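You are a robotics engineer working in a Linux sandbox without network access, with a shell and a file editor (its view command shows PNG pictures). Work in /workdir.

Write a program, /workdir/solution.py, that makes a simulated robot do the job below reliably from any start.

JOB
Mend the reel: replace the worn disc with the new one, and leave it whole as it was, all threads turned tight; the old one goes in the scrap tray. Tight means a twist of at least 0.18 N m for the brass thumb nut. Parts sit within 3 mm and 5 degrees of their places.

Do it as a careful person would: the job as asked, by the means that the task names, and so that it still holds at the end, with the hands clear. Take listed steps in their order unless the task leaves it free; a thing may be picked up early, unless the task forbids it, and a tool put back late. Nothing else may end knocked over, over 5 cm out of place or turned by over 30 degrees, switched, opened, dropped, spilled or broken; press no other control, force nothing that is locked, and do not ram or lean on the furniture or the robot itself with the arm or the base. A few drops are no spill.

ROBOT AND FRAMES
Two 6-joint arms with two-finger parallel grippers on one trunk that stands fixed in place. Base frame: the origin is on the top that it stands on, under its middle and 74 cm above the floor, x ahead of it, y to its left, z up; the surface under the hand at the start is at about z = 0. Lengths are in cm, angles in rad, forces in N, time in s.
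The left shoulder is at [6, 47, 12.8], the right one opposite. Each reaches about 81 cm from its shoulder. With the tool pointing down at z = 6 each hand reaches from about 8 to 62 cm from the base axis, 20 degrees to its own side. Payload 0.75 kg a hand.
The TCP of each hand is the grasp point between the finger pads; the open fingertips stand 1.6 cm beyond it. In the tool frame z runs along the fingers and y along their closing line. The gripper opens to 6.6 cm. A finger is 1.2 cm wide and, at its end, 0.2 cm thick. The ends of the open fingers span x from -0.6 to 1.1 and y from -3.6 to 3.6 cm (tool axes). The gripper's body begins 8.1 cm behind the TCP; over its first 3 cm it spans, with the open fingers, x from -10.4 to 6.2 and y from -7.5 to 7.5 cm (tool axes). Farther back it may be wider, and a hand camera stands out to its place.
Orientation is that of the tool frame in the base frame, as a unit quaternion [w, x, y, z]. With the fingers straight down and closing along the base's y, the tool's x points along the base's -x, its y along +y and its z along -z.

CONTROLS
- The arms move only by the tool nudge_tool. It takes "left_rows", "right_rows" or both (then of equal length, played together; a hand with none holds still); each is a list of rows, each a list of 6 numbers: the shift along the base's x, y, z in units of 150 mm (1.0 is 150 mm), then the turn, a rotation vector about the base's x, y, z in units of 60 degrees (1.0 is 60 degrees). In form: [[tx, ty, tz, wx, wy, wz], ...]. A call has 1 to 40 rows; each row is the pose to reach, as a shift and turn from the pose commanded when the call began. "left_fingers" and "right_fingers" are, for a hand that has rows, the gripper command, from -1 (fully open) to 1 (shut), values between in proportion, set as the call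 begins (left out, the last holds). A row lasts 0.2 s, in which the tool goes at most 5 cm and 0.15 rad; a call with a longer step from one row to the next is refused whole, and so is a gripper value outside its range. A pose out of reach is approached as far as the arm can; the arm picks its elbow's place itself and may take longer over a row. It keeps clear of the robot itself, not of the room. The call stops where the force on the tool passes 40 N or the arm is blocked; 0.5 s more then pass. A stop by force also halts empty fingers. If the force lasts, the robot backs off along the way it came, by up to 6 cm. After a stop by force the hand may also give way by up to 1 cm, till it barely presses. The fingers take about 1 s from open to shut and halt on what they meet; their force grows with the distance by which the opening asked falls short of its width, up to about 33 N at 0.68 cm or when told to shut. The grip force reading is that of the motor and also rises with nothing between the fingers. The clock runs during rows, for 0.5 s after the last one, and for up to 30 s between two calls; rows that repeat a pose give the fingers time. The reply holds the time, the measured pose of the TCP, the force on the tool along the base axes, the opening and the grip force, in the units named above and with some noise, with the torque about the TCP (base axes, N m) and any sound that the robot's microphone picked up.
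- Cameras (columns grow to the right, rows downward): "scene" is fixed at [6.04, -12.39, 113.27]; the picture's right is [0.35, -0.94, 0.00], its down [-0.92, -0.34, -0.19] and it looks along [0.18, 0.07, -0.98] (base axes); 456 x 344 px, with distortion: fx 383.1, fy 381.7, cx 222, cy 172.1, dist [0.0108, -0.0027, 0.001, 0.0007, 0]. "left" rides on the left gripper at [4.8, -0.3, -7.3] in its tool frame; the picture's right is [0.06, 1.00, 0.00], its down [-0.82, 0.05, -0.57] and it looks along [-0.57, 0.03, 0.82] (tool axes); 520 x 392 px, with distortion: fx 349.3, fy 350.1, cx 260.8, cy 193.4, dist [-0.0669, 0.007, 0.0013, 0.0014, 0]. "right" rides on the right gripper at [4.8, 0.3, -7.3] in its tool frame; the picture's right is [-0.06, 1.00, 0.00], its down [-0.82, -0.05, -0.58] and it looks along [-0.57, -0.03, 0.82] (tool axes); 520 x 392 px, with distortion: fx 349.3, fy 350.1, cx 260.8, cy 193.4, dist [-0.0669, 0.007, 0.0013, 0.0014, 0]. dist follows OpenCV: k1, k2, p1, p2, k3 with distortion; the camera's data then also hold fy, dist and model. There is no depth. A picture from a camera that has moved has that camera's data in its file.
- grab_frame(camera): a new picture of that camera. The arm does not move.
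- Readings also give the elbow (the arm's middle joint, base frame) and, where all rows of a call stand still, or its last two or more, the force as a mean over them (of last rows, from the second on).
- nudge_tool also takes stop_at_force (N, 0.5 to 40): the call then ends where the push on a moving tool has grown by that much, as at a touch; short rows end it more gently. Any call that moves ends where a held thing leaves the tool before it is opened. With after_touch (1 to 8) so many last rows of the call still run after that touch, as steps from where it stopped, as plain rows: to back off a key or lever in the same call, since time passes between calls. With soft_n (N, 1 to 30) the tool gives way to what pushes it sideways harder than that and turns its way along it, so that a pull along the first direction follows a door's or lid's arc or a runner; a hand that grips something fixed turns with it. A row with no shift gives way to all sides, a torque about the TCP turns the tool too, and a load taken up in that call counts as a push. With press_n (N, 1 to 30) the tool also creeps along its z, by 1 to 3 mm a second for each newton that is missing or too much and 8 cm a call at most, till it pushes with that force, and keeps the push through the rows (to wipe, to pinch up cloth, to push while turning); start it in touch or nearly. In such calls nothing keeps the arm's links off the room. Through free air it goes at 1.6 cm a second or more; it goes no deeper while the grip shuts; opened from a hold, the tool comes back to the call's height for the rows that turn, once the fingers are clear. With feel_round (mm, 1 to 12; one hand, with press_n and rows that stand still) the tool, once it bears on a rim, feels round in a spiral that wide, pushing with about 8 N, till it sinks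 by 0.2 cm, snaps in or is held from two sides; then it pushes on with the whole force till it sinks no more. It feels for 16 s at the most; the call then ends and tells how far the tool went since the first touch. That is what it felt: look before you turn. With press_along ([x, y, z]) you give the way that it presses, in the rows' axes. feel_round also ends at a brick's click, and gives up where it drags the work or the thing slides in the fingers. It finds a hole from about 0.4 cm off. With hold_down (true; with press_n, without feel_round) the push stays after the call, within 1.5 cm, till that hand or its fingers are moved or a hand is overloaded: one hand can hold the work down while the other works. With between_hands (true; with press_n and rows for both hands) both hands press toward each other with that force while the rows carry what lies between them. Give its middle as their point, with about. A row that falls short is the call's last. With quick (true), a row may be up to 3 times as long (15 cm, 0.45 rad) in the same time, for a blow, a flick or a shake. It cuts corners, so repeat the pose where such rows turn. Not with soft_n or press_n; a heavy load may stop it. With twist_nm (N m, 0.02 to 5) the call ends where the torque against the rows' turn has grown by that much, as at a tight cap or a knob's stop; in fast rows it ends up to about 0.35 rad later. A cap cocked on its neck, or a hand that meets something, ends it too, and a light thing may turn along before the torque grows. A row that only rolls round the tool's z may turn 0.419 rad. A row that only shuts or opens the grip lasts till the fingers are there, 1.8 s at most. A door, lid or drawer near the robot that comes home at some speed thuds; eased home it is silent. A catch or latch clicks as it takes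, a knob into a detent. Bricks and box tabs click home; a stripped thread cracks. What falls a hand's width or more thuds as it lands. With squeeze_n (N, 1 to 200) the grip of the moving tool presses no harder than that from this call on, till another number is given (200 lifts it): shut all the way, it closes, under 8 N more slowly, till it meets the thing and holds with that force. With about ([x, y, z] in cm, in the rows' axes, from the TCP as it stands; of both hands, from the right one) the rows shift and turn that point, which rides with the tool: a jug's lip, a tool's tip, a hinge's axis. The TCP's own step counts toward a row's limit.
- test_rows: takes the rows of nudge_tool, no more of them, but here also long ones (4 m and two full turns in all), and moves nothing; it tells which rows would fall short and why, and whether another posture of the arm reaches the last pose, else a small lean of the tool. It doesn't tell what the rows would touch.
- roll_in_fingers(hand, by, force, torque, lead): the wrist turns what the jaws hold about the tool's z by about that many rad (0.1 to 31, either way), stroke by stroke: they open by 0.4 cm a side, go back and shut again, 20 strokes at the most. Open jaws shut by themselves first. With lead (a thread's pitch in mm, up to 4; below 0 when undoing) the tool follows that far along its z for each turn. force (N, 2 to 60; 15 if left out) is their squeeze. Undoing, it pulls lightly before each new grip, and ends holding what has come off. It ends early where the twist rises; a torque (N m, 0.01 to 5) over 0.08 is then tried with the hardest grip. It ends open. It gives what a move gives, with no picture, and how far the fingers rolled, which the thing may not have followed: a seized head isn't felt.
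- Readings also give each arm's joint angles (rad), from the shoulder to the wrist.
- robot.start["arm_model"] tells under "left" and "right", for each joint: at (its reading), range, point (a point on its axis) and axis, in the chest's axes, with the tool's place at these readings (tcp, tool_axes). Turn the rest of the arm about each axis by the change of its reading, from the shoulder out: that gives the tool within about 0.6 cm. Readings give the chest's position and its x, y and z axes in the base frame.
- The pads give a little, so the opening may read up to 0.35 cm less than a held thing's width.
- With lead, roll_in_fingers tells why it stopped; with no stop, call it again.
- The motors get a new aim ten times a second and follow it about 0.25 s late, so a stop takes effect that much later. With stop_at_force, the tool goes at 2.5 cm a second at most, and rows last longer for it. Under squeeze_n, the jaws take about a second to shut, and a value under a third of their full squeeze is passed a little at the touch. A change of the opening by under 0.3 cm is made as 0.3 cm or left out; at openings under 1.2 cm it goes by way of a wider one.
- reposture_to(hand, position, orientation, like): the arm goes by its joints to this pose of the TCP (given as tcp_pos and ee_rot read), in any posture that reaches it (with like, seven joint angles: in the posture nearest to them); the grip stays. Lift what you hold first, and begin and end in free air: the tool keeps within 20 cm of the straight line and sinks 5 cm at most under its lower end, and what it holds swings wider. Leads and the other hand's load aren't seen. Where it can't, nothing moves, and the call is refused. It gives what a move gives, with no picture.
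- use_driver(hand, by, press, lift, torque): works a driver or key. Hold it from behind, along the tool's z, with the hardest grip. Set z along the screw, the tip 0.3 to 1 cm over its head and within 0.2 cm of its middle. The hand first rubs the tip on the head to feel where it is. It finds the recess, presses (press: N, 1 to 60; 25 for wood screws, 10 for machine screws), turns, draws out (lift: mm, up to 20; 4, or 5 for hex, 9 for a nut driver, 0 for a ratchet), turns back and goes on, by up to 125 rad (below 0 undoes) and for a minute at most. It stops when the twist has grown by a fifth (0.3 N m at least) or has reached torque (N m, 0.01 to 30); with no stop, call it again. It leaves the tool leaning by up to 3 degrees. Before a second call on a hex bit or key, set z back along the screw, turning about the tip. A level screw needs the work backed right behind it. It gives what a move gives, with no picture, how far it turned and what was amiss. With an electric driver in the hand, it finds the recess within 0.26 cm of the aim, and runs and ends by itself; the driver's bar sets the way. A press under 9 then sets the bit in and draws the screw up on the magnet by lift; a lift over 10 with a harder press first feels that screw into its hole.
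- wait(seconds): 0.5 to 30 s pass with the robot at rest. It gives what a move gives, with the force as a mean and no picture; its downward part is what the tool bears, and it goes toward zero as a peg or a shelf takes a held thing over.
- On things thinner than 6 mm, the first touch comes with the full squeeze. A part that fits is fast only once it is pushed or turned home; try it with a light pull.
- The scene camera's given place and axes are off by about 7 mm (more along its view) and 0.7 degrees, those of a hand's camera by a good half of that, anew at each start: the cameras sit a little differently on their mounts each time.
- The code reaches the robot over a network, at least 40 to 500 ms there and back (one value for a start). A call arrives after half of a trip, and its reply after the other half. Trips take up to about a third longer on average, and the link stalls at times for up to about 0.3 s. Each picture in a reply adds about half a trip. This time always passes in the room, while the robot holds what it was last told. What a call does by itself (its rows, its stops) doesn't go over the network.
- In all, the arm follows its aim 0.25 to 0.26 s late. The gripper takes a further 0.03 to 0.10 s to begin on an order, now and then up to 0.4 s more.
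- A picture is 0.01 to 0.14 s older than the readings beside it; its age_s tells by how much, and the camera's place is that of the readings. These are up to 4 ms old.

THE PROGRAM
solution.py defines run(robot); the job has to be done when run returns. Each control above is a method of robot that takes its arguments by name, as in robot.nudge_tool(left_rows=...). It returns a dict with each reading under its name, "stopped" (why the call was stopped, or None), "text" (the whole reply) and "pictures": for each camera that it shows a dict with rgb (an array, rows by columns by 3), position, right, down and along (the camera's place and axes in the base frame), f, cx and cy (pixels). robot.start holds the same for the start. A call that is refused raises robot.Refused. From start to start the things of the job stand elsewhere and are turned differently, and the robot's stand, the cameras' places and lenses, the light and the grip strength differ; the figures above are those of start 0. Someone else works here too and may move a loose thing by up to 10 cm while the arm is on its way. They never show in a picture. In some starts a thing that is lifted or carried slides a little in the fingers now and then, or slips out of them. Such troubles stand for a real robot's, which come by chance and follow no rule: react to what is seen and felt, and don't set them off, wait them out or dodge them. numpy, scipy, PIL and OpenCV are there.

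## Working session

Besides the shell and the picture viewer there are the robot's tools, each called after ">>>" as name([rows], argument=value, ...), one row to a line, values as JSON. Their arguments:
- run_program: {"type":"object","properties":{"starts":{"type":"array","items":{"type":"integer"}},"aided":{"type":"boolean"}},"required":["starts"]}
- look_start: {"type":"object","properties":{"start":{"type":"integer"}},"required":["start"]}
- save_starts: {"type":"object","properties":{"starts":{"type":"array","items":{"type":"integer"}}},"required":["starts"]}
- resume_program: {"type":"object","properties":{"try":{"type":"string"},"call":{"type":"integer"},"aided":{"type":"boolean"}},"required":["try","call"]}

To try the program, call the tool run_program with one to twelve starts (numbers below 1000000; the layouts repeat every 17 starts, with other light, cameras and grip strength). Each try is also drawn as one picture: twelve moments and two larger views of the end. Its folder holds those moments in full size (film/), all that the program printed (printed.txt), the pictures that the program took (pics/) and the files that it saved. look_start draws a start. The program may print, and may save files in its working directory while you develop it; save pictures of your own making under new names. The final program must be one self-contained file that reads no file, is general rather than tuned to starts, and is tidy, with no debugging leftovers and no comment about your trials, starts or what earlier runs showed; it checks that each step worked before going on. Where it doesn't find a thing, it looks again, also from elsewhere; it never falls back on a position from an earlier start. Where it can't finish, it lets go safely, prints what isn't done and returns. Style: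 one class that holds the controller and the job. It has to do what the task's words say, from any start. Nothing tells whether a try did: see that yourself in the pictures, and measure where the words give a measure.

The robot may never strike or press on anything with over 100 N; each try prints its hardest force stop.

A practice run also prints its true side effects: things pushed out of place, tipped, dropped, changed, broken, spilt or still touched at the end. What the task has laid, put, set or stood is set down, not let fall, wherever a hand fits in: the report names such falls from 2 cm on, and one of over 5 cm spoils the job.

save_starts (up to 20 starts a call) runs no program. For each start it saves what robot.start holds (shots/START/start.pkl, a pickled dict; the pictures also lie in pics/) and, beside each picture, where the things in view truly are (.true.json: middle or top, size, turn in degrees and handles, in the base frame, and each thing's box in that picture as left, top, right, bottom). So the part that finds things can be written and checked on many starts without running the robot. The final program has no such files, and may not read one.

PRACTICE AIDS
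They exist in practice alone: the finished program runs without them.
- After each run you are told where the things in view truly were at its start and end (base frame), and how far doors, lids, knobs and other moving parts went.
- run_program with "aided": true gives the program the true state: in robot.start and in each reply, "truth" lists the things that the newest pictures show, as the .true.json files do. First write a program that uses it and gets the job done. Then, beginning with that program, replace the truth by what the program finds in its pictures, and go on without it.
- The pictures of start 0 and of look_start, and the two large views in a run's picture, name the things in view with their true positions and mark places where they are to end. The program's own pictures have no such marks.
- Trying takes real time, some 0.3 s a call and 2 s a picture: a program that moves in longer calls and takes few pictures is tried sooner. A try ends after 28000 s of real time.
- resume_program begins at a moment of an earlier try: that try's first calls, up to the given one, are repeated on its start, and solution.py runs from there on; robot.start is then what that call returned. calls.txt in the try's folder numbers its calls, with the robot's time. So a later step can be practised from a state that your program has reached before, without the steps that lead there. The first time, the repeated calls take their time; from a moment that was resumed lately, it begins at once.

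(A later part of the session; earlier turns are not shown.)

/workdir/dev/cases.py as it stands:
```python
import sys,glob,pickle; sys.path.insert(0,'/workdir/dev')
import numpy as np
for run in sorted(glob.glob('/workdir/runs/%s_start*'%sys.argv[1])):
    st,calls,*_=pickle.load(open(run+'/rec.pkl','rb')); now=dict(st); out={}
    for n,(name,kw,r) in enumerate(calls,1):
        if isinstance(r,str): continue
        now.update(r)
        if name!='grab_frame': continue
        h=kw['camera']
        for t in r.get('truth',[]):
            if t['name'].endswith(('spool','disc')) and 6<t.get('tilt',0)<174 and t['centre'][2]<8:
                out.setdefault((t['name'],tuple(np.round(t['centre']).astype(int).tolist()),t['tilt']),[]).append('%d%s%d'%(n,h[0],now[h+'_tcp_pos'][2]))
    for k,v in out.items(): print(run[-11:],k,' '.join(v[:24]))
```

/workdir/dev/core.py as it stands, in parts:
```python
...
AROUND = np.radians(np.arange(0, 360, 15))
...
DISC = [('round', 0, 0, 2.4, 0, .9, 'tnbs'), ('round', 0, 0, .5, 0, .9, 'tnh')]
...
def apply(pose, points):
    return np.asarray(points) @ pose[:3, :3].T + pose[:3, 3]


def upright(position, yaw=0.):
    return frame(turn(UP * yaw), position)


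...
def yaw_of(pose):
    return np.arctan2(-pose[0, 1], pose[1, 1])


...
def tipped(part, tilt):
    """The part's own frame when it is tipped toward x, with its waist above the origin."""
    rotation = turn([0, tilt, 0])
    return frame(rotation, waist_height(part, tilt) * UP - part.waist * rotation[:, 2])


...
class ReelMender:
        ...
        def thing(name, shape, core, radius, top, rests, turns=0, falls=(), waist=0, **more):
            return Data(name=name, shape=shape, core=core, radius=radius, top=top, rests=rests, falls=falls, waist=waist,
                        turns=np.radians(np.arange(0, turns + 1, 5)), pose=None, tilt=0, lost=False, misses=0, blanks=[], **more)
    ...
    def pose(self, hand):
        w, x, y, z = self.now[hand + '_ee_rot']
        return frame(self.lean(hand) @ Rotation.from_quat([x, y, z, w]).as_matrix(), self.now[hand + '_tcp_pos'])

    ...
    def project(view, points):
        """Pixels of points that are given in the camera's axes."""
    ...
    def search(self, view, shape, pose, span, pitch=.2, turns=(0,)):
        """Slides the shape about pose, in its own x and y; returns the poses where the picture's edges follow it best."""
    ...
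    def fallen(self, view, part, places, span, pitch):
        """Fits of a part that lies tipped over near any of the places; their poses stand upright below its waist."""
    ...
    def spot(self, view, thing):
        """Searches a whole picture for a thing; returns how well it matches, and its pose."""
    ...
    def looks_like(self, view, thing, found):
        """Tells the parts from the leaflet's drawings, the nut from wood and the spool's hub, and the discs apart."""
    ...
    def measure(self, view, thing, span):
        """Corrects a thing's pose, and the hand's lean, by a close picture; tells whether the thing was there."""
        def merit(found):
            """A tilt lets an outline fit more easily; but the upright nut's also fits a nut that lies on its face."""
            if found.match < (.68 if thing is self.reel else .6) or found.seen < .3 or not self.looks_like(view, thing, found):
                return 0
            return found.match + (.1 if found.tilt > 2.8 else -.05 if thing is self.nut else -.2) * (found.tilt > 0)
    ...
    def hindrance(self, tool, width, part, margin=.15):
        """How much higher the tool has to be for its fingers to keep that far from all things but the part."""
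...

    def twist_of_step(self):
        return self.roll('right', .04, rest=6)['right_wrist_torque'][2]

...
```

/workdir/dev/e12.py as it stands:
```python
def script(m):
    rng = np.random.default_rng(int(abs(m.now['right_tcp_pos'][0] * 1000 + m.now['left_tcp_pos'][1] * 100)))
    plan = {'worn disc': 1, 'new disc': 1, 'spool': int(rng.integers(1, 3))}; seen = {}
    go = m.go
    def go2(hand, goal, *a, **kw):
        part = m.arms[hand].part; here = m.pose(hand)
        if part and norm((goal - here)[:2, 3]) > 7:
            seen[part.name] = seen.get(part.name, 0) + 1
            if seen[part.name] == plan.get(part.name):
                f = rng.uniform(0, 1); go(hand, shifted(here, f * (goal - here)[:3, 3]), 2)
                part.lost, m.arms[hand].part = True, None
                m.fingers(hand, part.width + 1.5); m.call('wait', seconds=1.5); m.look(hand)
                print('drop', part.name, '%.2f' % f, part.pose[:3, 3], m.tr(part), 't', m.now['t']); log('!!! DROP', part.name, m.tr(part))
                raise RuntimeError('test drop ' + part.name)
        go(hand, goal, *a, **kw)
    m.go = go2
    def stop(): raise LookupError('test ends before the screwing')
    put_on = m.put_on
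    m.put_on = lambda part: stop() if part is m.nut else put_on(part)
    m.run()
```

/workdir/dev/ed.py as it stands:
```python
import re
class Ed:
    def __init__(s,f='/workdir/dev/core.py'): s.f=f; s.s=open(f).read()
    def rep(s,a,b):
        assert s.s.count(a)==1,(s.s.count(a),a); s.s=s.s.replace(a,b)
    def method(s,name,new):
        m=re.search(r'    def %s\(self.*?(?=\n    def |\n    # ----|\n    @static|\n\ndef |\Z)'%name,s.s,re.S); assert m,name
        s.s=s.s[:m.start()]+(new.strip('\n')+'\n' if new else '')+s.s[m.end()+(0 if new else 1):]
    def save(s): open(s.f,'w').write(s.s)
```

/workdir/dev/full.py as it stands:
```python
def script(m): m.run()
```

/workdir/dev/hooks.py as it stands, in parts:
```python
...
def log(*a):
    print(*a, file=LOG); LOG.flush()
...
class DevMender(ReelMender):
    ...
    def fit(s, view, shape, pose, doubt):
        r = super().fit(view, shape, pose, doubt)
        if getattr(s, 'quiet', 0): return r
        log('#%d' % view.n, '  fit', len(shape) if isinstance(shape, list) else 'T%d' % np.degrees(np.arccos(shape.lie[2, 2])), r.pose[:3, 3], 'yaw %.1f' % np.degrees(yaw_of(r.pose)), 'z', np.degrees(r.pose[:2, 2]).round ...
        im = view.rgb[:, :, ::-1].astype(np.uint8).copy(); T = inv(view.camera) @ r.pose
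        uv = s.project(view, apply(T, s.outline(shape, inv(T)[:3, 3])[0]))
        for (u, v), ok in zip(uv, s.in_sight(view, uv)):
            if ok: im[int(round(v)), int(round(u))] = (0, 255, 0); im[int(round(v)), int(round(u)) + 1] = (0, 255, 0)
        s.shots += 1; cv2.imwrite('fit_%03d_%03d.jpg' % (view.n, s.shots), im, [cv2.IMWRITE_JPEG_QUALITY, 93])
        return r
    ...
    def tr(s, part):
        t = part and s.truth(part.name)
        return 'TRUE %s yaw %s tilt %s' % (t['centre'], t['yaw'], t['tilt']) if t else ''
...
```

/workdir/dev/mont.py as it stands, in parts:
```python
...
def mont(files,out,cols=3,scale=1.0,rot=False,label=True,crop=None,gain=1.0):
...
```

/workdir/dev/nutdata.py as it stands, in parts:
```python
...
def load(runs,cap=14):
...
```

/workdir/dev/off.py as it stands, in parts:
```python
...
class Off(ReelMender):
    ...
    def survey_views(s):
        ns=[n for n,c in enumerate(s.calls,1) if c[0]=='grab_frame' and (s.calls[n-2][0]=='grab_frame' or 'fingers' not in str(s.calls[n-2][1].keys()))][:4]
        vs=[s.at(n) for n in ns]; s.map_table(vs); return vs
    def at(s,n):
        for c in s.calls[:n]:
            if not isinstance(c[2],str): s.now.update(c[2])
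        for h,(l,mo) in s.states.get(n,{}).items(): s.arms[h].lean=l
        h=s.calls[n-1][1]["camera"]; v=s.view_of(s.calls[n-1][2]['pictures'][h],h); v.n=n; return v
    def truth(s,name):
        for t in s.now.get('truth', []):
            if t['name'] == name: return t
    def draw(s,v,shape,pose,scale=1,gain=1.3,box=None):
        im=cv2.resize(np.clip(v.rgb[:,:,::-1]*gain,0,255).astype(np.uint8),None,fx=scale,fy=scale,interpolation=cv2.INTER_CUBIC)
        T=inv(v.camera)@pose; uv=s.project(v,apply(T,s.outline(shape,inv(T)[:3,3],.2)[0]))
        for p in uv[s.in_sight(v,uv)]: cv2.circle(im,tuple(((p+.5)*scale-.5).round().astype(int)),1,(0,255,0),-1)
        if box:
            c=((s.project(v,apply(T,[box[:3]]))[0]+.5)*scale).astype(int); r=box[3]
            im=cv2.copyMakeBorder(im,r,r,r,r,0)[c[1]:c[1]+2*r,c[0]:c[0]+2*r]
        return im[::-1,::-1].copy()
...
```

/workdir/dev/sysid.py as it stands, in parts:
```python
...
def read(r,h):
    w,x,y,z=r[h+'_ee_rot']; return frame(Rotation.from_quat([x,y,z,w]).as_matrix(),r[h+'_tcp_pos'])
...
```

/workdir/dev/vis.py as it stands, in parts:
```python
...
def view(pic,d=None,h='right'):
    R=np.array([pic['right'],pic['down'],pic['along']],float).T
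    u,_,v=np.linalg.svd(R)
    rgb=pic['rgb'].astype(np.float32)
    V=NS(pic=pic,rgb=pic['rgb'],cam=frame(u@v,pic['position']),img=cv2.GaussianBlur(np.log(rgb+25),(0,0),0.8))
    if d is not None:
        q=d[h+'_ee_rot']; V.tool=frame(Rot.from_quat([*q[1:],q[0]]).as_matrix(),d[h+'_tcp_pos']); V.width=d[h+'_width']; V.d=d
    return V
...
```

```bash
cd /workdir/dev && cat > t2.py <<'E'
import sys,glob,time; sys.path.insert(0,'/workdir/dev')
from off import *
from multiprocessing import Pool
cv2.setNumThreads(1)
C=[(0,'spool',[402,404,407,409,411]),(6,'spool',[386,388,391,395,404]),(7,'spool',[133]),(1,'new',[381,389]),(3,'new',[300,303,305,307]),(4,'worn',[240,242,245,247,251]),(2,'new',[321,323,326,330,332]),(5,'nut',[80,82,85,89])]
def one(c):
    i,name,ns=c
    m=Off('/workdir/runs/026_start%d'%i); m.survey_views(); part=getattr(m,name); part.lost=True; out=[]
    for n in ns:
        v=m.at(n); t=[t for t in m.now['truth'] if t['name'].endswith(' '+part.name) or t['name']==part.name]
        m.spool.pose=upright((27.9,-36.8,3.6))
        t0=time.time(); s,p=m.spot(v,part)
        out.append(' '.join(map(str,(i,n,name,t and t[0]['centre'],'%.2f'%s,p is not None and p[:3,3],'%.0fs'%(time.time()-t0)))))
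    return '\n'.join(out)
print('\n'.join(Pool(2).map(one,C)))
E
OMP_NUM_THREADS=1 python t2.py
```

```text
0 402 spool [30.4, -29.3, 3.7] 0.91 [ 30.17 -29.06   0.21] 19s
0 404 spool [30.4, -29.3, 3.7] 0.00 False 25s
0 407 spool [30.4, -29.3, 3.7] 0.00 False 24s
0 409 spool [30.4, -29.3, 3.7] 0.00 False 24s
0 411 spool [30.4, -29.3, 3.7] 0.98 [ 30.39 -29.07   0.04] 21s
6 386 spool [21.0, -18.6, 4.1] 0.00 False 22s
6 388 spool [21.0, -18.6, 4.1] 0.91 [ 21.06 -18.24  -0.51] 22s
6 391 spool [21.0, -18.6, 4.1] 0.00 False 24s
6 395 spool [21.0, -18.6, 4.1] 0.00 False 21s
6 404 spool [21.0, -18.6, 4.1] 0.90 [ 20.58 -17.81   0.42] 24s
7 133 spool [22.4, -22.8, 4.4] 0.67 [ 21.58 -20.54   1.09] 1s
1 381 new [12.9, 0.8, 1.5] 0.67 [11.62  0.27 -0.39] 1s
1 389 new [12.9, 0.8, 1.5] 0.96 [11.54 12.68  0.64] 17s
3 300 new [17.5, -4.5, 2.3] 1.00 [17.57 -5.67 -0.81] 18s
3 303 new [17.5, -4.5, 2.3] 0.00 False 23s
3 305 new [17.5, -4.5, 2.3] 0.93 [ 20.53 -24.21  -0.36] 18s
3 307 new [17.5, -4.5, 2.3] 0.00 False 19s
4 240 worn [15.8, -18.6, 2.4] 0.00 False 19s
4 242 worn [15.8, -18.6, 2.4] 0.00 False 24s
4 245 worn [15.8, -18.6, 2.4] 0.94 [-0.87 22.56  0.33] 21s
4 247 worn [15.8, -18.6, 2.4] 0.96 [-0.08 22.63  0.65] 17s
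4 251 worn [15.8, -18.6, 2.4] 0.98 [ 49.35 -34.04  -1.04] 16s
2 321 new [] 0.94 [ 23.62 -24.82  -0.9 ] 16s
2 323 new [] 0.00 False 24s
2 326 new [] 0.00 False 24s
2 330 new [] 0.00 False 20s
2 332 new [] 0.88 [ 22.7  -24.87   1.07] 0s
5 80 nut [25.1, -33.7, 7.5] 0.85 [ 25.   -32.62   6.78] 1s
5 82 nut [25.1, -33.7, 7.5] 0.00 False 69s
5 85 nut [25.1, -33.7, 7.5] 0.00 False 64s
5 89 nut [25.1, -33.7, 7.5] 0.95 [ 24.74 -32.94   6.8 ] 1s
```

```bash
cd /workdir/dev && grep -c "" core.py && grep -n "def fallen" -A16 core.py && cat > t2.py <<'E'
import sys,glob,time; sys.path.insert(0,'/workdir/dev')
from off import *
from multiprocessing import Pool
cv2.setNumThreads(1)
C=[(1,'new',389),(3,'new',305),(4,'worn',245),(4,'worn',247),(4,'worn',251),(4,'worn',242)]
def one(c):
    i,name,n=c
    m=Off('/workdir/runs/026_start%d'%i); m.survey_views(); part=getattr(m,name); v=m.at(n)
    places=[upright((x,y,0)) for x in range(0,60,12) for y in range(-60,61,12)]
    places=[p for p in places if (abs(m.project(v,(inv(v.camera)@p)[:3,3])-[260,196])<[330,270]).all()]
    F=[f for f in m.fallen(v,part,places,6,.35) if f.match>.85]
    ims=[];out=[]
    for f in F:
        own=f.pose@tipped(part,f.tilt); ray=v.camera[:3,3]-own[:3,3]; c=abs(ray@own[:3,2])/norm(ray); ok=m.looks_like(v,part,f)
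        out.append('%s m%.2f c%.2f %s'%(f.pose[:2,3].round(),f.match,c,'OK' if ok else '-'))
        if ok and len(ims)<2:
            im=m.draw(v,part.core,own,2,1.3,(0,0,.45,110)); cv2.putText(im,'%d #%d c%.2f'%(i,n,c),(5,20),0,.6,(0,255,255),2); ims.append(im)
    print(i,n,' | '.join(out)); return ims
mont(sum(Pool(2).map(one,C),[]),'/workdir/viz/m.png',5)
E
OMP_NUM_THREADS=1 python t2.py
```

```text
1092
533:    def fallen(self, view, part, places, span, pitch):
534-        """Fits of a part that lies tipped over near any of the places; their poses stand upright below its waist."""
535-        hits = [hit for tilt in {*part.falls, part.tilt} - {0} for place in places
536-                for hit in self.search(view, Data(solids=part.core, lie=tipped(part, tilt)), place, span, pitch, AROUND)]
537-        give = self.arms[view.hand].doubt if part is self.nut else .15
538-        for hit in sorted(hits, key=lambda hit: -hit.score)[:6 + 2 * len(places)]:
539-            found = hit
540-            for _ in range(2):
541-                found = self.fit(view, hit.shape, found.pose, [1, 1, 1, give, give, .15])
542-            x, y, z = (found.pose @ hit.shape.lie)[:3, 2]
543-            waist, found.tilt = apply(found.pose @ hit.shape.lie, part.waist * UP), np.arctan2(np.hypot(x, y), z)
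544-            found.pose = upright(waist - waist_height(part, found.tilt) * UP, np.arctan2(y, x))
545-            if found.tilt > .12 and found.seen > .6:
546-                yield found
547-
548-    def spot(self, view, thing):
549-        """Searches a whole picture for a thing; returns how well it matches, and its pose."""
1 389 [ 2. 21.] m0.92 c0.01 - | [ 3. 25.] m0.97 c0.97 - | [ 1. 29.] m0.97 c0.01 - | [ 1. 21.] m0.88 c0.01 - | [ 3. 25.] m0.96 c0.98 - | [ 3. 25.] m0.91 c0.95 - | [ 1. 55.] m0.90 c0.03 - | [ 1. 29.] m0.97 c0.03 - | [ 1. 29.] m0.96 c0.03 - | [ 2. 56.] m0.86 c0.02 - | [ 6. 52.] m0.87 c0.01 - | [ 6. 30.] m0.88 c0.03 - | [ 2. 20.] m0.92 c0.03 - | [ 7. 29.] m0.85 c0.15 - | [-1. 51.] m0.91 c0.00 - | [ 6. 21.] m0.93 c0.02 - | [12. 13.] m0.96 c0.02 OK | [ 8. 25.] m0.96 c0.02 - | [-1. 51.] m0.87 c0.01 -
4 247 [-0. 23.] m0.96 c0.01 OK | [ 6. 23.] m0.88 c0.03 - | [ 2. 57.] m0.87 c0.01 OK | [ 6. 23.] m0.87 c0.03 - | [-0. 48.] m0.86 c0.00 - | [ 0. 23.] m0.95 c0.03 - | [ 6. 23.] m0.91 c0.01 - | [ 4. 24.] m0.96 c0.03 - | [ 1. 53.] m0.85 c0.03 OK
4 251 [ 49. -34.] m0.98 c0.01 OK | [ 22. -29.] m0.90 c0.02 OK | [ 15. -18.] m0.92 c0.00 - | [ 26. -27.] m0.92 c0.03 OK | [ 28. -45.] m0.93 c0.01 - | [ 15. -17.] m0.96 c0.38 OK | [ 30. -26.] m0.88 c0.02 - | [ 28. -45.] m0.94 c0.01 -
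3 305 [ 30. -31.] m0.96 c0.03 - | [ 29. -33.] m0.94 c0.00 - | [  3. -57.] m0.95 c0.03 - | [  0. -54.] m0.85 c0.03 - | [ 21. -24.] m0.93 c0.07 OK | [ 42. -12.] m0.91 c0.03 - | [ 30. -40.] m0.90 c0.02 - | [ 30. -31.] m0.96 c0.00 - | [ 21. -22.] m0.94 c0.00 - | [ 42. -29.] m0.89 c0.04 -
4 245 [-1. 23.] m0.94 c0.00 OK | [ 2. 24.] m0.89 c0.01 OK | [ 5. 22.] m0.95 c0.02 OK | [ 5. 22.] m0.97 c0.00 OK | [ 2. 23.] m0.88 c0.00 OK | [ 1. 13.] m0.90 c0.02 OK | [ 0. 13.] m1.00 c0.02 OK | [11. 39.] m0.92 c0.02 -
4 242 [12. -1.] m1.00 c1.00 - | [12. -1.] m1.00 c1.00 - | [12. -1.] m1.00 c1.00 - | [12. -1.] m1.00 c0.99 - | [ 10. -34.] m0.85 c0.02 - | [ 18. -19.] m0.87 c0.03 - | [ 21. -21.] m0.92 c0.01 - | [ 21. -21.] m0.93 c0.03 -
```

View /workdir/viz/m.png

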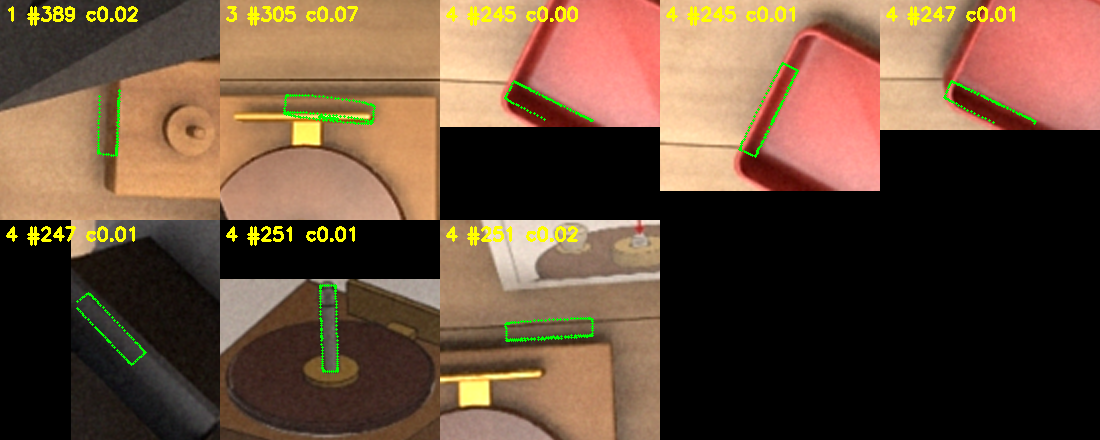

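```bash
cd /workdir/dev && cat > t.py <<'E'
from ed import Ed
e=Ed()
e.rep('''                for hit in self.search(view, Data(solids=part.core, lie=tipped(part, tilt)), place, span, pitch, AROUND)]
''','''                for hit in self.search(view, Data(solids=part.core, lie=tipped(part, tilt)), place, span, pitch,
                                       AROUND if tilt < 2.8 else (0,))]
''')
e.rep('''            blanks = sum(norm((found.pose - blank)[:2, 3]) < 2.5 for blank in thing.blanks)
            return found.match > (.85 if found.tilt else .75) and found.seen > .6 and blanks < 2 and \\
                self.looks_like(view, thing, found)
''','''            """Any straight edge fits a disc that is seen edge on; a place that was twice looked at in vain is left out."""
            eye = apply(inv(found.pose @ tipped(thing, found.tilt)), view.camera[:3, 3])
            blanks = sum(norm((found.pose - blank)[:2, 3]) < 2.5 for blank in thing.blanks)
            return found.match > (.85 if found.tilt and thing is not self.nut else .75) and found.seen > .6 and blanks < 2 and \\
                (thing.core is not DISC or abs(eye[2]) > .2 * norm(eye)) and self.looks_like(view, thing, found)
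''')
e.rep(".25 if thing is self.nut else .35",".3 if thing is self.nut else .35")
e.save()
E
python t.py && cd .. && python - <<'E'
s=open('dev/hooks.py').read()
s=s.replace("if getattr(s, 'quiet', 0): return r","if getattr(s, 'quiet', 0) or (r.match < .75 and not isinstance(shape, list)) or r.match < .35: return r")
s=s.replace("    def twist_of_step","""    def measure(s, view, thing, span):
        r = super().measure(view, thing, span)
        log('#%d' % view.n, '  meas', thing.name, r, thing.pose[:3, 3], 'yaw %.0f tilt %.0f' % (np.degrees(yaw_of(thing.pose)), np.degrees(thing.tilt)), s.tr(thing)); return r
    def grasp_of(s, hand, part):
        g = super().grasp_of(hand, part)
        log('#%d' % s.n(), '  grasp', part.name, g[:3, 3] - part.pose[:3, 3], 'yaw %.0f' % np.degrees(yaw_of(g)), 'hind %.2f' % s.hindrance(g, part.gape, part)); return g
    def twist_of_step""")
open('dev/hooks.py','w').write(s)
E
cat dev/core.py dev/hooks.py dev/e12.py > solution.py && python -c "import ast;ast.parse(open('solution.py').read())" && python -m pyflakes dev/core.py 2>&1 | head
```

```text
python3.13: No module named pyflakes
```

>>> run_program(starts=[0,1,2,3,4,5,6,7], aided=true)

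```text
start 0: the program ran to its end; ended at 665 s after 201 calls; force stops 0; side effects: none; picture: runs/027_start0/film.png
truly, at the start (base frame, cm): new disc middle [19.9, 4.8, 2.7], turned -99.0 degrees; walnut spool middle [28.0, -17.0, 6.1], turned -90.0 degrees; brass thumb nut middle [28.0, -17.0, 8.9], turned -90.0 degrees; scrap top [19.7, 27.4, 0.4], turned -63.0 degrees; spares block middle [19.9, 4.8, 1.6], turned -99.0 degrees; scrap tray middle [19.7, 27.4, 1.4], turned -63.0 degrees; reel leaflet middle [63.9, -28.1, 13.3], turned -88.0 degrees
truly, at the end (base frame, cm): new disc middle [19.9, 4.8, 2.7], turned -99.0 degrees; walnut spool middle [38.1, -28.7, 2.5], turned 151.0 degrees; brass thumb nut middle [10.8, -21.7, 0.9], turned -74.0 degrees; worn disc middle [28.0, -16.9, 4.3], turned -91.0 degrees; scrap top [19.7, 27.4, 0.4], turned -63.0 degrees; scrap tray middle [19.7, 27.4, 1.4], turned -63.0 degrees; spares block middle [19.9, 4.8, 1.6], turned -99.0 degrees
Setback: the spool slipped out of the fingers
Setback: the spool slipped out of the fingers
Giving up: the spool is nowhere to be seen
Not done: the worn disc is not in the scrap tray; the nut is not tight; the new disc is not in its place; the spool is not in its place; the nut is not in its place

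start 1: the program ran to its end; ended at 768 s after 476 calls; force stops 0; side effects: none; picture: runs/027_start1/film.png
truly, at the start (base frame, cm): new disc middle [10.8, 6.0, 2.7], turned -91.0 degrees; walnut spool middle [8.0, -22.0, 6.1], turned -90.0 degrees; brass thumb nut middle [8.0, -22.0, 8.9], turned -90.0 degrees; scrap top [3.6, 24.2, 0.4], turned -121.0 degrees; reel leaflet middle [41.8, -36.3, 13.3], turned -74.0 degrees; spool of line middle [51.5, 45.0, 3.0], turned 0.0 degrees; reel grease can middle [53.5, 55.0, 2.5], turned -14.0 degrees
truly, at the end (base frame, cm): new disc middle [8.1, -22.0, 4.3], turned -35.0 degrees; walnut spool middle [8.0, -22.0, 6.1], turned -92.0 degrees; brass thumb nut middle [22.9, -32.2, 0.9], turned -120.0 degrees; worn disc middle [3.8, 23.9, 0.9], turned 114.0 degrees; scrap top [3.3, 23.7, 0.4], turned -121.0 degrees; reel leaflet middle [41.8, -36.3, 13.3], turned -74.0 degrees; scrap tray middle [3.3, 23.7, 1.4], turned -121.0 degrees; spares block middle [10.6, 6.1, 1.6], turned -92.0 degrees; spool of line middle [51.5, 45.0, 3.0], turned 0.0 degrees
drop spool 0.93 [20.87 -7.87 11.01] TRUE [21.2, -8.8, 2.5] yaw -105.0 tilt 0 t 247.4
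Setback: test drop spool
drop worn disc 0.23 [ 12.49 -15.76  11.2 ] TRUE [11.8, -10.2, 0.5] yaw 113.0 tilt 180 t 325.5
Setback: test drop worn disc
drop new disc 0.45 [12.81  2.94 11.34] TRUE [12.7, 2.4, 2.1] yaw -91.0 tilt 0 t 558.5
Setback: test drop new disc
Giving up: test ends before the screwing
Not done: the nut is not tight; the nut is not in its place

start 2: the program ran to its end; ended at 1032 s after 381 calls; force stops 0; side effects: none; picture: runs/027_start2/film.png
truly, at the start (base frame, cm): new disc middle [26.7, -1.9, 2.7], turned -108.0 degrees; walnut spool middle [23.0, -32.0, 6.1], turned -90.0 degrees; brass thumb nut middle [23.0, -32.0, 8.9], turned -90.0 degrees; scrap top [17.7, 14.1, 0.4], turned -113.0 degrees; reel leaflet middle [57.4, -36.4, 13.3], turned -71.0 degrees; reel grease can middle [68.5, 45.0, 2.5], turned -14.0 degrees; spool of line middle [66.5, 35.0, 3.0], turned 0.0 degrees
truly, at the end (base frame, cm): new disc middle [24.2, -23.5, 1.8], turned -113.0 degrees; walnut spool middle [34.1, -16.0, 2.5], turned -85.0 degrees; brass thumb nut middle [13.1, -17.1, 0.9], turned -62.0 degrees; worn disc middle [17.6, 14.1, 0.9], turned -109.0 degrees; scrap top [17.6, 14.1, 0.4], turned -113.0 degrees; scrap tray middle [17.6, 14.1, 1.4], turned -113.0 degrees; reel leaflet middle [57.4, -36.4, 13.3], turned -71.0 degrees; spares block middle [26.7, -1.9, 1.6], turned -108.0 degrees
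drop worn disc 0.00 [ 23.1  -31.87  11.15] TRUE [27.2, -31.8, 3.9] yaw -82.0 tilt 180 t 335.8
Setback: test drop worn disc
drop new disc 0.71 [ 23.83 -23.3   12.45] TRUE [24.2, -23.5, 1.8] yaw -113.0 tilt 39 t 559.3
Setback: test drop new disc
Setback: the new disc was not where it had been
Giving up: the new disc is nowhere to be seen
Not done: the nut is not tight; the new disc is not in its place; the spool is not in its place; the nut is not in its place

start 3: the program ran to its end; ended at 922 s after 587 calls; force stops 0; side effects: none; picture: runs/027_start3/film.png
truly, at the start (base frame, cm): new disc middle [19.2, 4.4, 2.7], turned -98.0 degrees; walnut spool middle [13.0, -22.0, 6.1], turned -90.0 degrees; brass thumb nut middle [13.0, -22.0, 8.9], turned -90.0 degrees; scrap top [2.7, 24.8, 0.4], turned -93.0 degrees; reel leaflet middle [36.6, -34.7, 13.3], turned -100.0 degrees; spool of line middle [56.5, 45.0, 3.0], turned 0.0 degrees; reel grease can middle [58.5, 55.0, 2.5], turned -14.0 degrees; spool of line middle [58.5, -67.0, 3.0], turned 14.0 degrees
truly, at the end (base frame, cm): walnut spool middle [13.0, -22.1, 6.1], turned -88.0 degrees; brass thumb nut middle [30.0, -5.0, 0.9], turned -93.0 degrees; worn disc middle [2.8, 24.3, 0.9], turned -173.0 degrees; scrap top [2.7, 24.2, 0.4], turned -93.0 degrees; reel leaflet middle [36.6, -34.7, 13.3], turned -100.0 degrees; scrap tray middle [2.7, 24.2, 1.4], turned -93.0 degrees; spares block middle [19.2, 4.1, 1.6], turned -97.0 degrees
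drop spool 0.71 [ 20.01 -12.36  10.82] TRUE [20.0, -5.2, 2.5] yaw -89.0 tilt 0 t 253.1
Setback: test drop spool
drop worn disc 0.37 [ 19.11 -13.22  11.06] TRUE [19.1, -14.1, 2.0] yaw -91.0 tilt 48 t 329.8
Setback: test drop worn disc
drop new disc 0.33 [17.23 -4.42 11.7 ] TRUE [17.0, -4.4, 4.2] yaw -98.0 tilt 20 t 673.7
Setback: test drop new disc
Giving up: test ends before the screwing
Not done: the nut is not tight; the nut is not in its place

start 4: the program ran to its end; ended at 774 s after 519 calls; force stops 0; side effects: none; picture: runs/027_start4/film.png
truly, at the start (base frame, cm): new disc middle [12.8, -1.2, 2.7], turned -60.0 degrees; walnut spool middle [13.0, -27.0, 6.1], turned -90.0 degrees; brass thumb nut middle [13.0, -27.0, 8.9], turned -90.0 degrees; reel leaflet middle [34.5, -49.0, 13.3], turned -89.0 degrees; spool of line middle [56.5, 40.0, 3.0], turned 0.0 degrees; reel grease can middle [58.5, 50.0, 2.5], turned -14.0 degrees; spool of line middle [58.5, -72.0, 3.0], turned 14.0 degrees
truly, at the end (base frame, cm): new disc middle [12.9, -27.0, 4.3], turned 11.0 degrees; walnut spool middle [13.0, -27.1, 6.1], turned -89.0 degrees; brass thumb nut middle [25.0, -14.5, 0.9], turned -93.0 degrees; worn disc middle [1.6, 18.3, 0.9], turned 81.0 degrees; scrap top [1.3, 17.6, 0.4], turned -116.0 degrees; reel leaflet middle [34.5, -49.0, 13.3], turned -89.0 degrees; scrap tray middle [1.3, 17.6, 1.4], turned -116.0 degrees
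drop spool 0.76 [24.07 -9.29 10.73] TRUE [24.4, -7.3, 2.5] yaw -74.0 tilt 0 t 237.3
Setback: test drop spool
drop worn disc 0.19 [ 14.63 -21.46  11.12] TRUE [13.4, -13.9, 0.5] yaw 113.0 tilt 180 t 308.4
Setback: test drop worn disc
drop new disc 0.11 [12.78 -3.63 11.8 ] TRUE [13.5, -4.3, 2.3] yaw -49.0 tilt 13 t 537.8
Setback: test drop new disc
Giving up: test ends before the screwing
Not done: the nut is not tight; the nut is not in its place

start 5: the program ran to its end; ended at 871 s after 523 calls; force stops 0; side effects: none; picture: runs/027_start5/film.png
truly, at the start (base frame, cm): new disc middle [36.0, -5.0, 2.7], turned -76.0 degrees; walnut spool middle [28.0, -37.0, 6.1], turned -90.0 degrees; brass thumb nut middle [28.0, -37.0, 8.9], turned -90.0 degrees; scrap top [32.9, -17.6, 0.4], turned 18.0 degrees; scrap tray middle [32.9, -17.6, 1.4], turned 18.0 degrees; reel leaflet middle [61.0, -38.4, 13.3], turned -104.0 degrees; reel grease can middle [73.5, 40.0, 2.5], turned -14.0 degrees
truly, at the end (base frame, cm): new disc middle [33.5, -15.5, 1.7], turned -77.0 degrees; walnut spool middle [22.7, -24.2, 2.5], turned -84.0 degrees; brass thumb nut middle [15.0, -24.0, 0.9], turned -52.0 degrees; worn disc middle [32.4, -17.8, 0.9], turned -115.0 degrees; scrap top [32.7, -17.7, 0.4], turned 19.0 degrees; scrap tray middle [32.7, -17.7, 1.4], turned 19.0 degrees
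Setback: the nut slipped out of the fingers
drop spool 0.52 [ 21.97 -24.65  11.29] TRUE [22.7, -24.2, 2.5] yaw -84.0 tilt 0 t 306.0
Setback: test drop spool
drop worn disc 0.77 [ 32.21 -22.34  10.77] TRUE [32.7, -21.4, 2.6] yaw -103.0 tilt 56 t 378.9
Setback: test drop worn disc
Setback: the fingers do not get down round the worn disc
drop new disc 0.33 [ 33.3  -15.31  12.13] TRUE [33.7, -15.6, 1.7] yaw -77.0 tilt 22 t 666.3
Setback: test drop new disc
Setback: the fingers do not get down round the new disc
Setback: the fingers do not get down round the new disc
Setback: the fingers do not get down round the new disc
Setback: the fingers do not get down round the new disc
Setback: the fingers do not get down round the new disc
Setback: the fingers do not get down round the new disc
Not done: the nut is not tight; the new disc is not in its place; the spool is not in its place; the nut is not in its place

start 6: the program ran to its end; ended at 923 s after 329 calls; force stops 0; side effects: none; picture: runs/027_start6/film.png
truly, at the start (base frame, cm): new disc middle [36.2, -4.7, 2.7], turned -91.0 degrees; walnut spool middle [28.0, -27.0, 6.1], turned -90.0 degrees; brass thumb nut middle [28.0, -27.0, 8.9], turned -90.0 degrees; scrap top [21.7, 21.6, 0.4], turned -117.0 degrees; reel leaflet middle [51.6, -40.6, 13.3], turned -87.0 degrees; scrap tray middle [21.7, 21.6, 1.4], turned -117.0 degrees; spares block middle [36.2, -4.7, 1.6], turned -91.0 degrees
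truly, at the end (base frame, cm): new disc middle [31.0, -18.5, 1.8], turned -91.0 degrees; walnut spool middle [12.5, -3.2, 2.5], turned -90.0 degrees; brass thumb nut middle [10.2, -24.0, 0.9], turned -64.0 degrees; worn disc middle [21.8, 22.0, 0.9], turned -121.0 degrees; scrap top [21.5, 21.3, 0.4], turned -117.0 degrees; scrap tray middle [21.5, 21.3, 1.4], turned -117.0 degrees; reel leaflet middle [51.6, -40.6, 13.3], turned -87.0 degrees
drop worn disc 0.84 [24.82 -1.83 10.79] TRUE [25.2, -1.6, 0.5] yaw -92.0 tilt 0 t 316.0
Setback: test drop worn disc
drop new disc 0.62 [ 30.91 -18.34  12.4 ] TRUE [31.0, -18.5, 1.8] yaw -91.0 tilt 39 t 463.8
Setback: test drop new disc
Setback: the new disc was not where it had been
Giving up: the new disc is nowhere to be seen
Not done: the nut is not tight; the new disc is not in its place; the spool is not in its place; the nut is not in its place

start 7: the program ran to its end; ended at 587 s after 163 calls; force stops 0; side effects: none; picture: runs/027_start7/film.png
truly, at the start (base frame, cm): new disc middle [12.0, -10.9, 2.7], turned -123.0 degrees; walnut spool middle [23.0, -32.0, 6.1], turned -90.0 degrees; brass thumb nut middle [23.0, -32.0, 8.9], turned -90.0 degrees; scrap top [28.1, -15.2, 0.4], turned -115.0 degrees; reel leaflet middle [51.6, -39.2, 13.3], turned -78.0 degrees; scrap tray middle [28.1, -15.2, 1.4], turned -115.0 degrees; spares block middle [12.0, -10.9, 1.6], turned -123.0 degrees
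truly, at the end (base frame, cm): new disc middle [12.0, -10.9, 2.7], turned -123.0 degrees; walnut spool middle [25.9, -16.8, 3.3], turned 60.0 degrees; worn disc middle [23.0, -31.9, 4.3], turned -89.0 degrees; scrap top [28.1, -14.9, 0.4], turned -115.0 degrees; scrap tray middle [28.1, -14.9, 1.4], turned -115.0 degrees; spares block middle [12.0, -10.9, 1.6], turned -123.0 degrees; reel leaflet middle [51.6, -39.2, 13.3], turned -78.0 degrees
drop spool 0.12 [ 23.17 -26.91  11.31] TRUE [25.9, -16.8, 3.3] yaw 60.0 tilt 180 t 228.6
Setback: test drop spool
Giving up: the spool is nowhere to be seen
Not done: the worn disc is not in the scrap tray; the nut is not tight; the new disc is not in its place; the spool is not in its place; the nut is not in its place
```

```bash
cd /workdir && for i in 0 2 6; do echo == $i; tac runs/027_start$i/log.txt | sed '/!!! DROP\|slipped/q' | tac | grep -E "spot|fit|meas|SETB|DROP" | head -16 | sed 's/  */ /g' | cut -c1-150; done; python dev/cases.py 027 | cut -c1-150; python - <<'E'
import sys; sys.path.insert(0,'/workdir/dev')
from off import *
ims=[]
for i,k in ((0,12),(2,14),(6,14)):
    m=Off('/workdir/runs/027_start%d'%i)
    ns=[n for n,c in enumerate(m.calls,1) if c[0]=='grab_frame'][-k-(3 if i else 0):]
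    print(i,[(n,m.calls[n-1][1]['camera'][0]) for n in ns])
    for n in [n for n in ns if m.calls[n-1][1]['camera']=='right'][:4]:
        v=m.at(n); im=np.clip(v.rgb[::-1,::-1,::-1]*1.2,0,255).astype(np.uint8).copy(); t=m.truth('walnut spool' if i==0 else 'new disc')
        cv2.putText(im,'%d #%d %s'%(i,n,t and (t['centre'],t['tilt'])),(5,20),0,.6,(0,255,255),2); ims.append(im)
mont(ims,'viz/m.png',4,.8)
E
```

```text
== 0
#171 ! SETBACK in park the spool slipped out of the fingers
#200 ! SETBACK in find the spool is nowhere to be seen
== 2
!!! DROP new disc TRUE [24.2, -23.5, 1.8] yaw -113.0 tilt 39
#330 ! SETBACK in thread test drop new disc
#332 spot new disc 0.93 [ 23.94 -24.73 -0.89]
#336 fit T34 [ 24.04 -24.03 -0.19] yaw 85.6 z [0.7 3.9] m 0.89 s 1.00
#336 fit T34 [ 24.03 -24.03 -0.17] yaw 85.6 z [0.7 3.9] m 0.88 s 1.00
#336 fit T34 [ 24.03 -24.03 -0.17] yaw 85.9 z [1. 3.9] m 0.88 s 1.00
#336 fit T34 [ 24.03 -24.03 -0.17] yaw 85.9 z [1. 3.9] m 0.87 s 1.00
#336 fit T48 [ 24.05 -23.53 -0.51] yaw 86.1 z [ 0.1 -10.3] m 0.87 s 1.00
#336 fit T48 [ 24.05 -23.53 -0.51] yaw 86.1 z [ 0.2 -10.3] m 0.86 s 1.00
#336 fit T48 [ 24.08 -23.53 -0.52] yaw 85.5 z [ -0.5 -10.2] m 0.88 s 1.00
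#336 fit T48 [ 24.07 -23.53 -0.51] yaw 85.4 z [ -0.5 -10.3] m 0.86 s 1.00
#336 meas new disc True [ 24.06 -23.91 -0.29] yaw 85 tilt 38 TRUE [24.2, -23.5, 1.8] yaw -113.0 tilt 39
#338 fit 2 [ 24.4 -23.45 -0.04] yaw 85.0 z [-0.1 -0. ] m 0.37 s 1.00
#338 fit T38 [ 24.05 -23.64 -0.14] yaw 84.6 z [ 0.4 -0. ] m 0.82 s 1.00
#338 fit T38 [ 24.05 -23.63 -0.14] yaw 84.6 z [ 0.4 -0. ] m 0.82 s 1.00
#338 fit T34 [ 24.04 -23.75 -0.03] yaw 84.6 z [0.8 3.9] m 0.81 s 1.00
== 6
!!! DROP new disc TRUE [31.0, -18.5, 1.8] yaw -91.0 tilt 39
#284 ! SETBACK in thread test drop new disc
#286 spot new disc 0.87 [ 31.17 -18.24 -0.57]
#290 fit 2 [ 31.26 -18.46 0.02] yaw 132.7 z [-0.1 -0.1] m 0.45 s 1.00
#290 fit T34 [ 30.71 -18.67 -0.13] yaw 98.0 z [5.2 3.9] m 0.89 s 1.00
#290 fit T34 [ 30.69 -18.68 -0.12] yaw 98.0 z [5.4 3.8] m 0.90 s 1.00
#290 fit T34 [ 30.88 -18.66 -0.1 ] yaw 88.6 z [-1. 3.3] m 0.87 s 1.00
#290 fit T34 [ 30.89 -18.66 -0.13] yaw 88.8 z [-1. 3.4] m 0.90 s 1.00
#290 fit T48 [ 30.64 -18.18 -0.48] yaw 97.1 z [ 6.2 -10.3] m 0.87 s 1.00
#290 fit T48 [ 30.62 -18.18 -0.45] yaw 97.0 z [ 6.5 -10.5] m 0.90 s 1.00
#290 fit T48 [ 30.89 -18.17 -0.46] yaw 89.3 z [ -0.9 -10.7] m 0.89 s 1.00
#290 fit T48 [ 30.88 -18.16 -0.46] yaw 89.4 z [ -0.8 -10.8] m 0.90 s 1.00
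#290 meas new disc True [ 30.86 -18.56 -0.23] yaw 90 tilt 38 TRUE [31.0, -18.5, 1.8] yaw -91.0 tilt 39
#292 fit T34 [ 30.91 -18.68 -0.02] yaw 89.8 z [0.3 3.3] m 0.80 s 1.00
#292 fit T34 [ 30.91 -18.68 -0.02] yaw 89.8 z [0.3 3.4] m 0.79 s 1.00
#292 fit T37 [ 30.91 -18.58 -0.12] yaw 90.0 z [ 0.4 -0. ] m 0.80 s 1.00
/027_start0 ('walnut spool', (38, -29, 2), 157) 175r32 177r31 180l31 182l32 184r32 186r32 189l31 191l32 193r31 195r31 198l31 200l32
/027_start2 ('new disc', (24, -24, 2), 39) 330r14 332r32 336r9 338r6 341r12 343r6 346r32 347r32 350r11 352r6 355r32 357r31 360l31 362l32 364r31 366r31
/027_start3 ('worn disc', (19, -14, 2), 48) 185r12 187r31 191r10 194r7 197r12 200r7
/027_start3 ('new disc', (17, -4, 4), 20) 399r13 401r32 404r12 408r8 411r14 414r8
/027_start4 ('new disc', (14, -4, 2), 13) 330r13 332r32 337r12 340r6 344r12 347r6
/027_start5 ('worn disc', (33, -21, 3), 56) 219r12 221r32 225r9 227r6 231r13 234r6 254r12 256r6
/027_start5 ('new disc', (34, -16, 2), 22) 402r13 404r32 408r10 410r5 414r12 417r5 431r12 434r5 450r12 453r5 469r12 472r5 489r12 492r5 507r12 510r5
/027_start6 ('new disc', (31, -18, 2), 39) 284r14 286r32 290r10 292r6 295r32 296r32 300r12 302r6 305r32 307r32 309l31 311l32 313r31 315r32 317l31 319l
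0 [(175, 'r'), (177, 'r'), (180, 'l'), (182, 'l'), (184, 'r'), (186, 'r'), (189, 'l'), (191, 'l'), (193, 'r'), (195, 'r'), (198, 'l'), (200, 'l')]
2 [(343, 'r'), (346, 'r'), (347, 'r'), (350, 'r'), (352, 'r'), (355, 'r'), (357, 'r'), (360, 'l'), (362, 'l'), (364, 'r'), (366, 'r'), (369, 'l'), (371, 'l'), (373, 'r'), (375, 'r'), (378, 'l'), (380, 'l')]
6 [(292, 'r'), (295, 'r'), (296, 'r'), (300, 'r'), (302, 'r'), (305, 'r'), (307, 'r'), (309, 'l'), (311, 'l'), (313, 'r'), (315, 'r'), (317, 'l'), (319, 'l'), (321, 'r'), (323, 'r'), (326, 'l'), (328, 'l')]
```

View /workdir/viz/m.png

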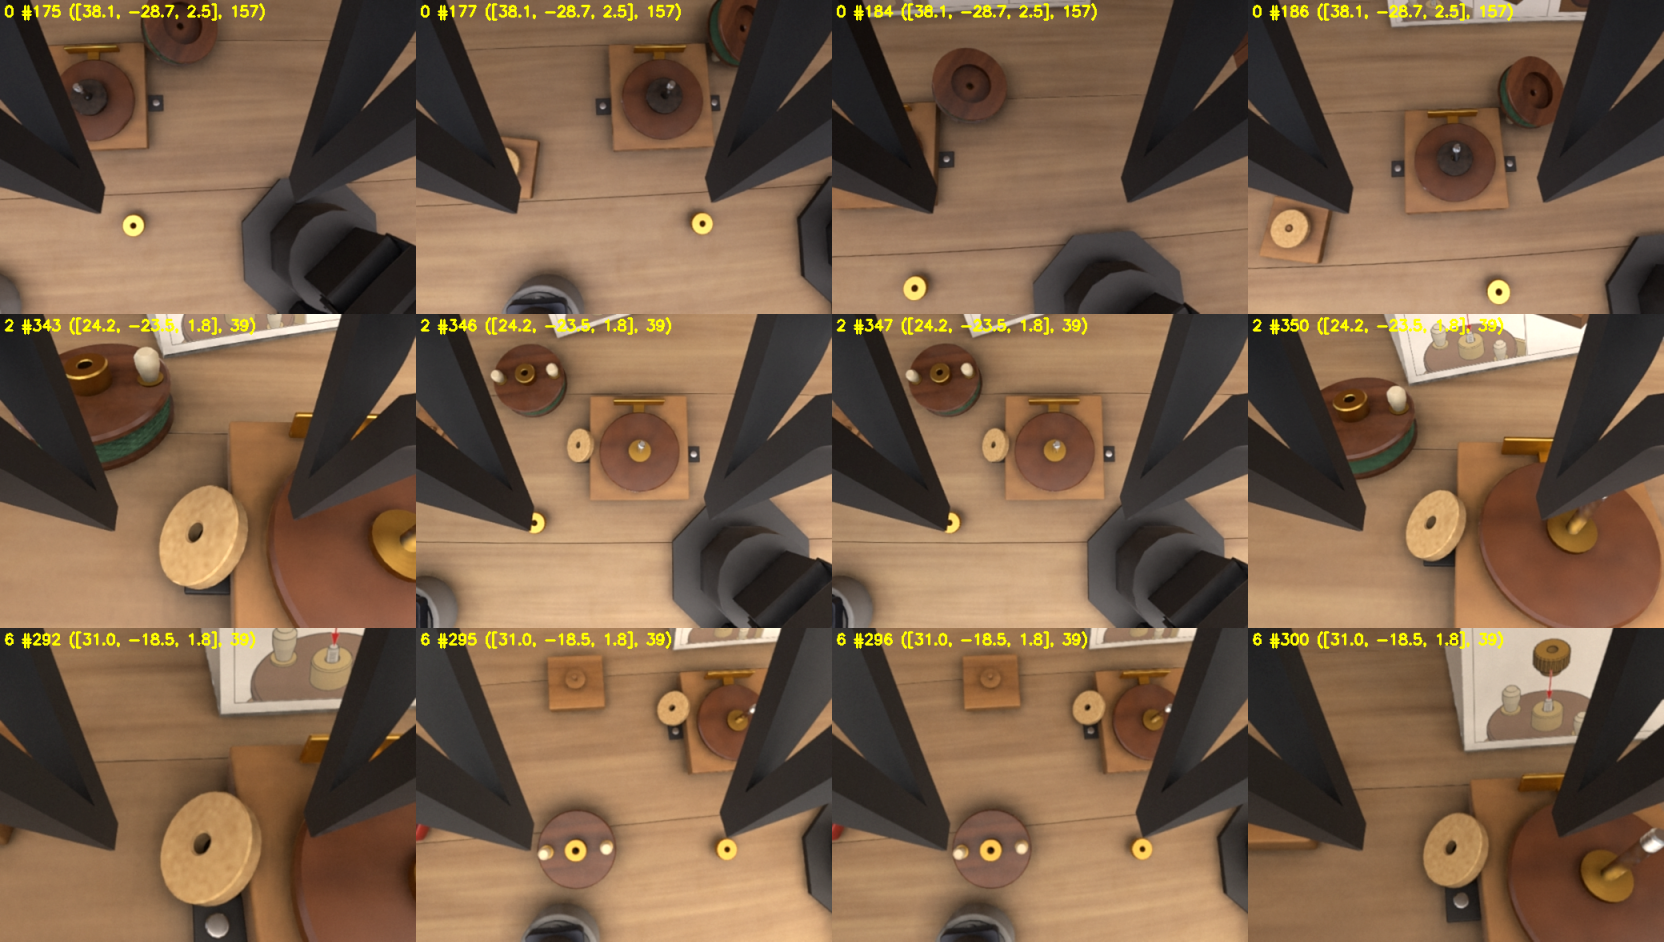

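```bash
cd /workdir && ls -d runs/01[1-9]_* runs/02[67]_* | wc -l; grep -H "slipped" runs/0*/printed.txt | sed 's/runs.//; s/.printed.txt:Setback: the//; s/slipped out of the fingers//' | awk '{k=$1; $1=""; a[k]=a[k] "," $0} END{for(k in a) print k, a[k]}' | sort; cat > dev/slips.py <<'E'
import sys,glob,pickle; sys.path.insert(0,'/workdir/dev')
import numpy as np
for run in sorted(glob.glob('/workdir/runs/0[12]*_start*')):
    try: st,calls,*_=pickle.load(open(run+'/rec.pkl','rb'))
    except Exception: continue
    now=dict(st)
    for n,(name,kw,r) in enumerate(calls,1):
        if isinstance(r,str): continue
        prev=dict(now); now.update(r)
        if 'left the tool' in (r.get('stopped') or ''):
            h='left' if 'left hand' in r['stopped'] else 'right'; w=prev[h+'_width']
            key='spool' if w<2.8 else 'nut' if w<3.5 else 'disc'
            nxt=[c[2]['truth'] for c in calls[n:] if c[0]=='grab_frame' and 'truth' in c[2]][:3]
            T=[(t['centre'],t['tilt']) for tr in nxt for t in tr if t['name'].endswith(key) and 'tilt' in t][:2 if key=='disc' else 1]
            print(run[14:],n,key,'from',np.round(prev[h+'_tcp_pos']),'at',np.round(now[h+'_tcp_pos']),r['stopped'][11:17],len(kw[h+'_rows']),T)
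E
python dev/slips.py | sed 's/  */ /g' | cut -c1-170
```

```text
88
013_start0/printed.txt:the , nut
014_start3 , spool
014_start5 , spool
015_start3/printed.txt: , raise RuntimeError(f'the {part.name} ')
015_start3/printed.txt:RuntimeError: , the nut
019_start208 , spool, spool
019_start209 , spool, spool
023_start26/printed.txt: , raise RuntimeError(f'the {part.name} ')
023_start26/printed.txt:RuntimeError: , the nut
024_start26/printed.txt:own , the nut
026_start3 , worn disc
026_start4 , nut, nut
026_start5 , nut, nut
027_start0 , spool, spool
027_start5 , nut
013_start0 390 nut from [ 33. -34. 4.] at [ 33. -34. 13.] row 5 9 [([33.2, -34.2, 0.9], 0)]
014_start3 322 spool from [23. -9. 7.] at [24. -9. 17.] row 8 9 [([23.4, -8.3, 2.5], 0)]
014_start5 119 spool from [ 16. -13. 16.] at [ 16. -13. 11.] row 5 7 [([13.9, -12.7, 2.5], 0)]
015_start3 97 nut from [ 13. -22. 12.] at [ 13. -22. 13.] row 1 5 []
023_start26 155 nut from [ 25. -10. 4.] at [ 26. -10. 12.] row 5 9 []
024_start26 117 nut from [ 27. -38. 13.] at [ 26. -14. 13.] row 13 18 [([25.5, -19.1, 0.9], 0)]
026_start3 235 disc from [ 3. 24. 14.] at [ 2. 24. 6.] row 7 8 [([19.2, 4.4, 2.7], 0), ([2.6, 24.6, 0.9], 0)]
026_start4 78 nut from [ 12. -27. 12.] at [ 13. -27. 13.] row 5 5 [([13.0, -27.0, 9.6], 0)]
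026_start4 109 nut from [ 13. -27. 11.] at [ 10. -28. 11.] row 8 18 [([13.0, -27.0, 9.6], 0)]
026_start5 76 nut from [ 28. -37. 13.] at [ 22. -30. 14.] row 6 14 [([25.1, -33.7, 7.5], 0)]
026_start5 145 nut from [ 25. -33. 13.] at [ 15. -24. 13.] row 8 11 []
027_start0 126 nut from [ 28. -16. 11.] at [ 28. -16. 11.] row 1 1 [([10.8, -21.7, 0.9], 0)]
027_start0 171 spool from [ 28. -16. 16.] at [ 29. -22. 17.] row 4 15 [([38.1, -28.7, 2.5], 157)]
027_start5 80 nut from [ 28. -37. 13.] at [ 23. -32. 14.] row 5 14 [([25.9, -34.5, 7.5], 0)]
```

```bash
cd /workdir/dev && cat > t.py <<'E'
from ed import Ed
e=Ed()
e.rep('''            if found.match < (.68 if thing is self.reel else .6) or found.seen < .3 or not self.looks_like(view, thing, found):
                return 0
''','''            needed = .68 if thing is self.reel or (found.tilt and thing is not self.nut) else .6
            if found.match < needed or found.seen < .3 or not self.looks_like(view, thing, found):
                return 0
''')
e.rep("        if merit(found) < .6:\n","        if not merit(found):\n")
e.rep('''                thing.blanks.append(thing.pose)
''','''                thing.blanks += [thing.pose] * (span > 2)
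''')
e.save()
E
python t.py && cd .. && cat dev/core.py dev/hooks.py dev/full.py > solution.py && cp dev/core.py dev/core_v5.py
```

```text
(no output)
```

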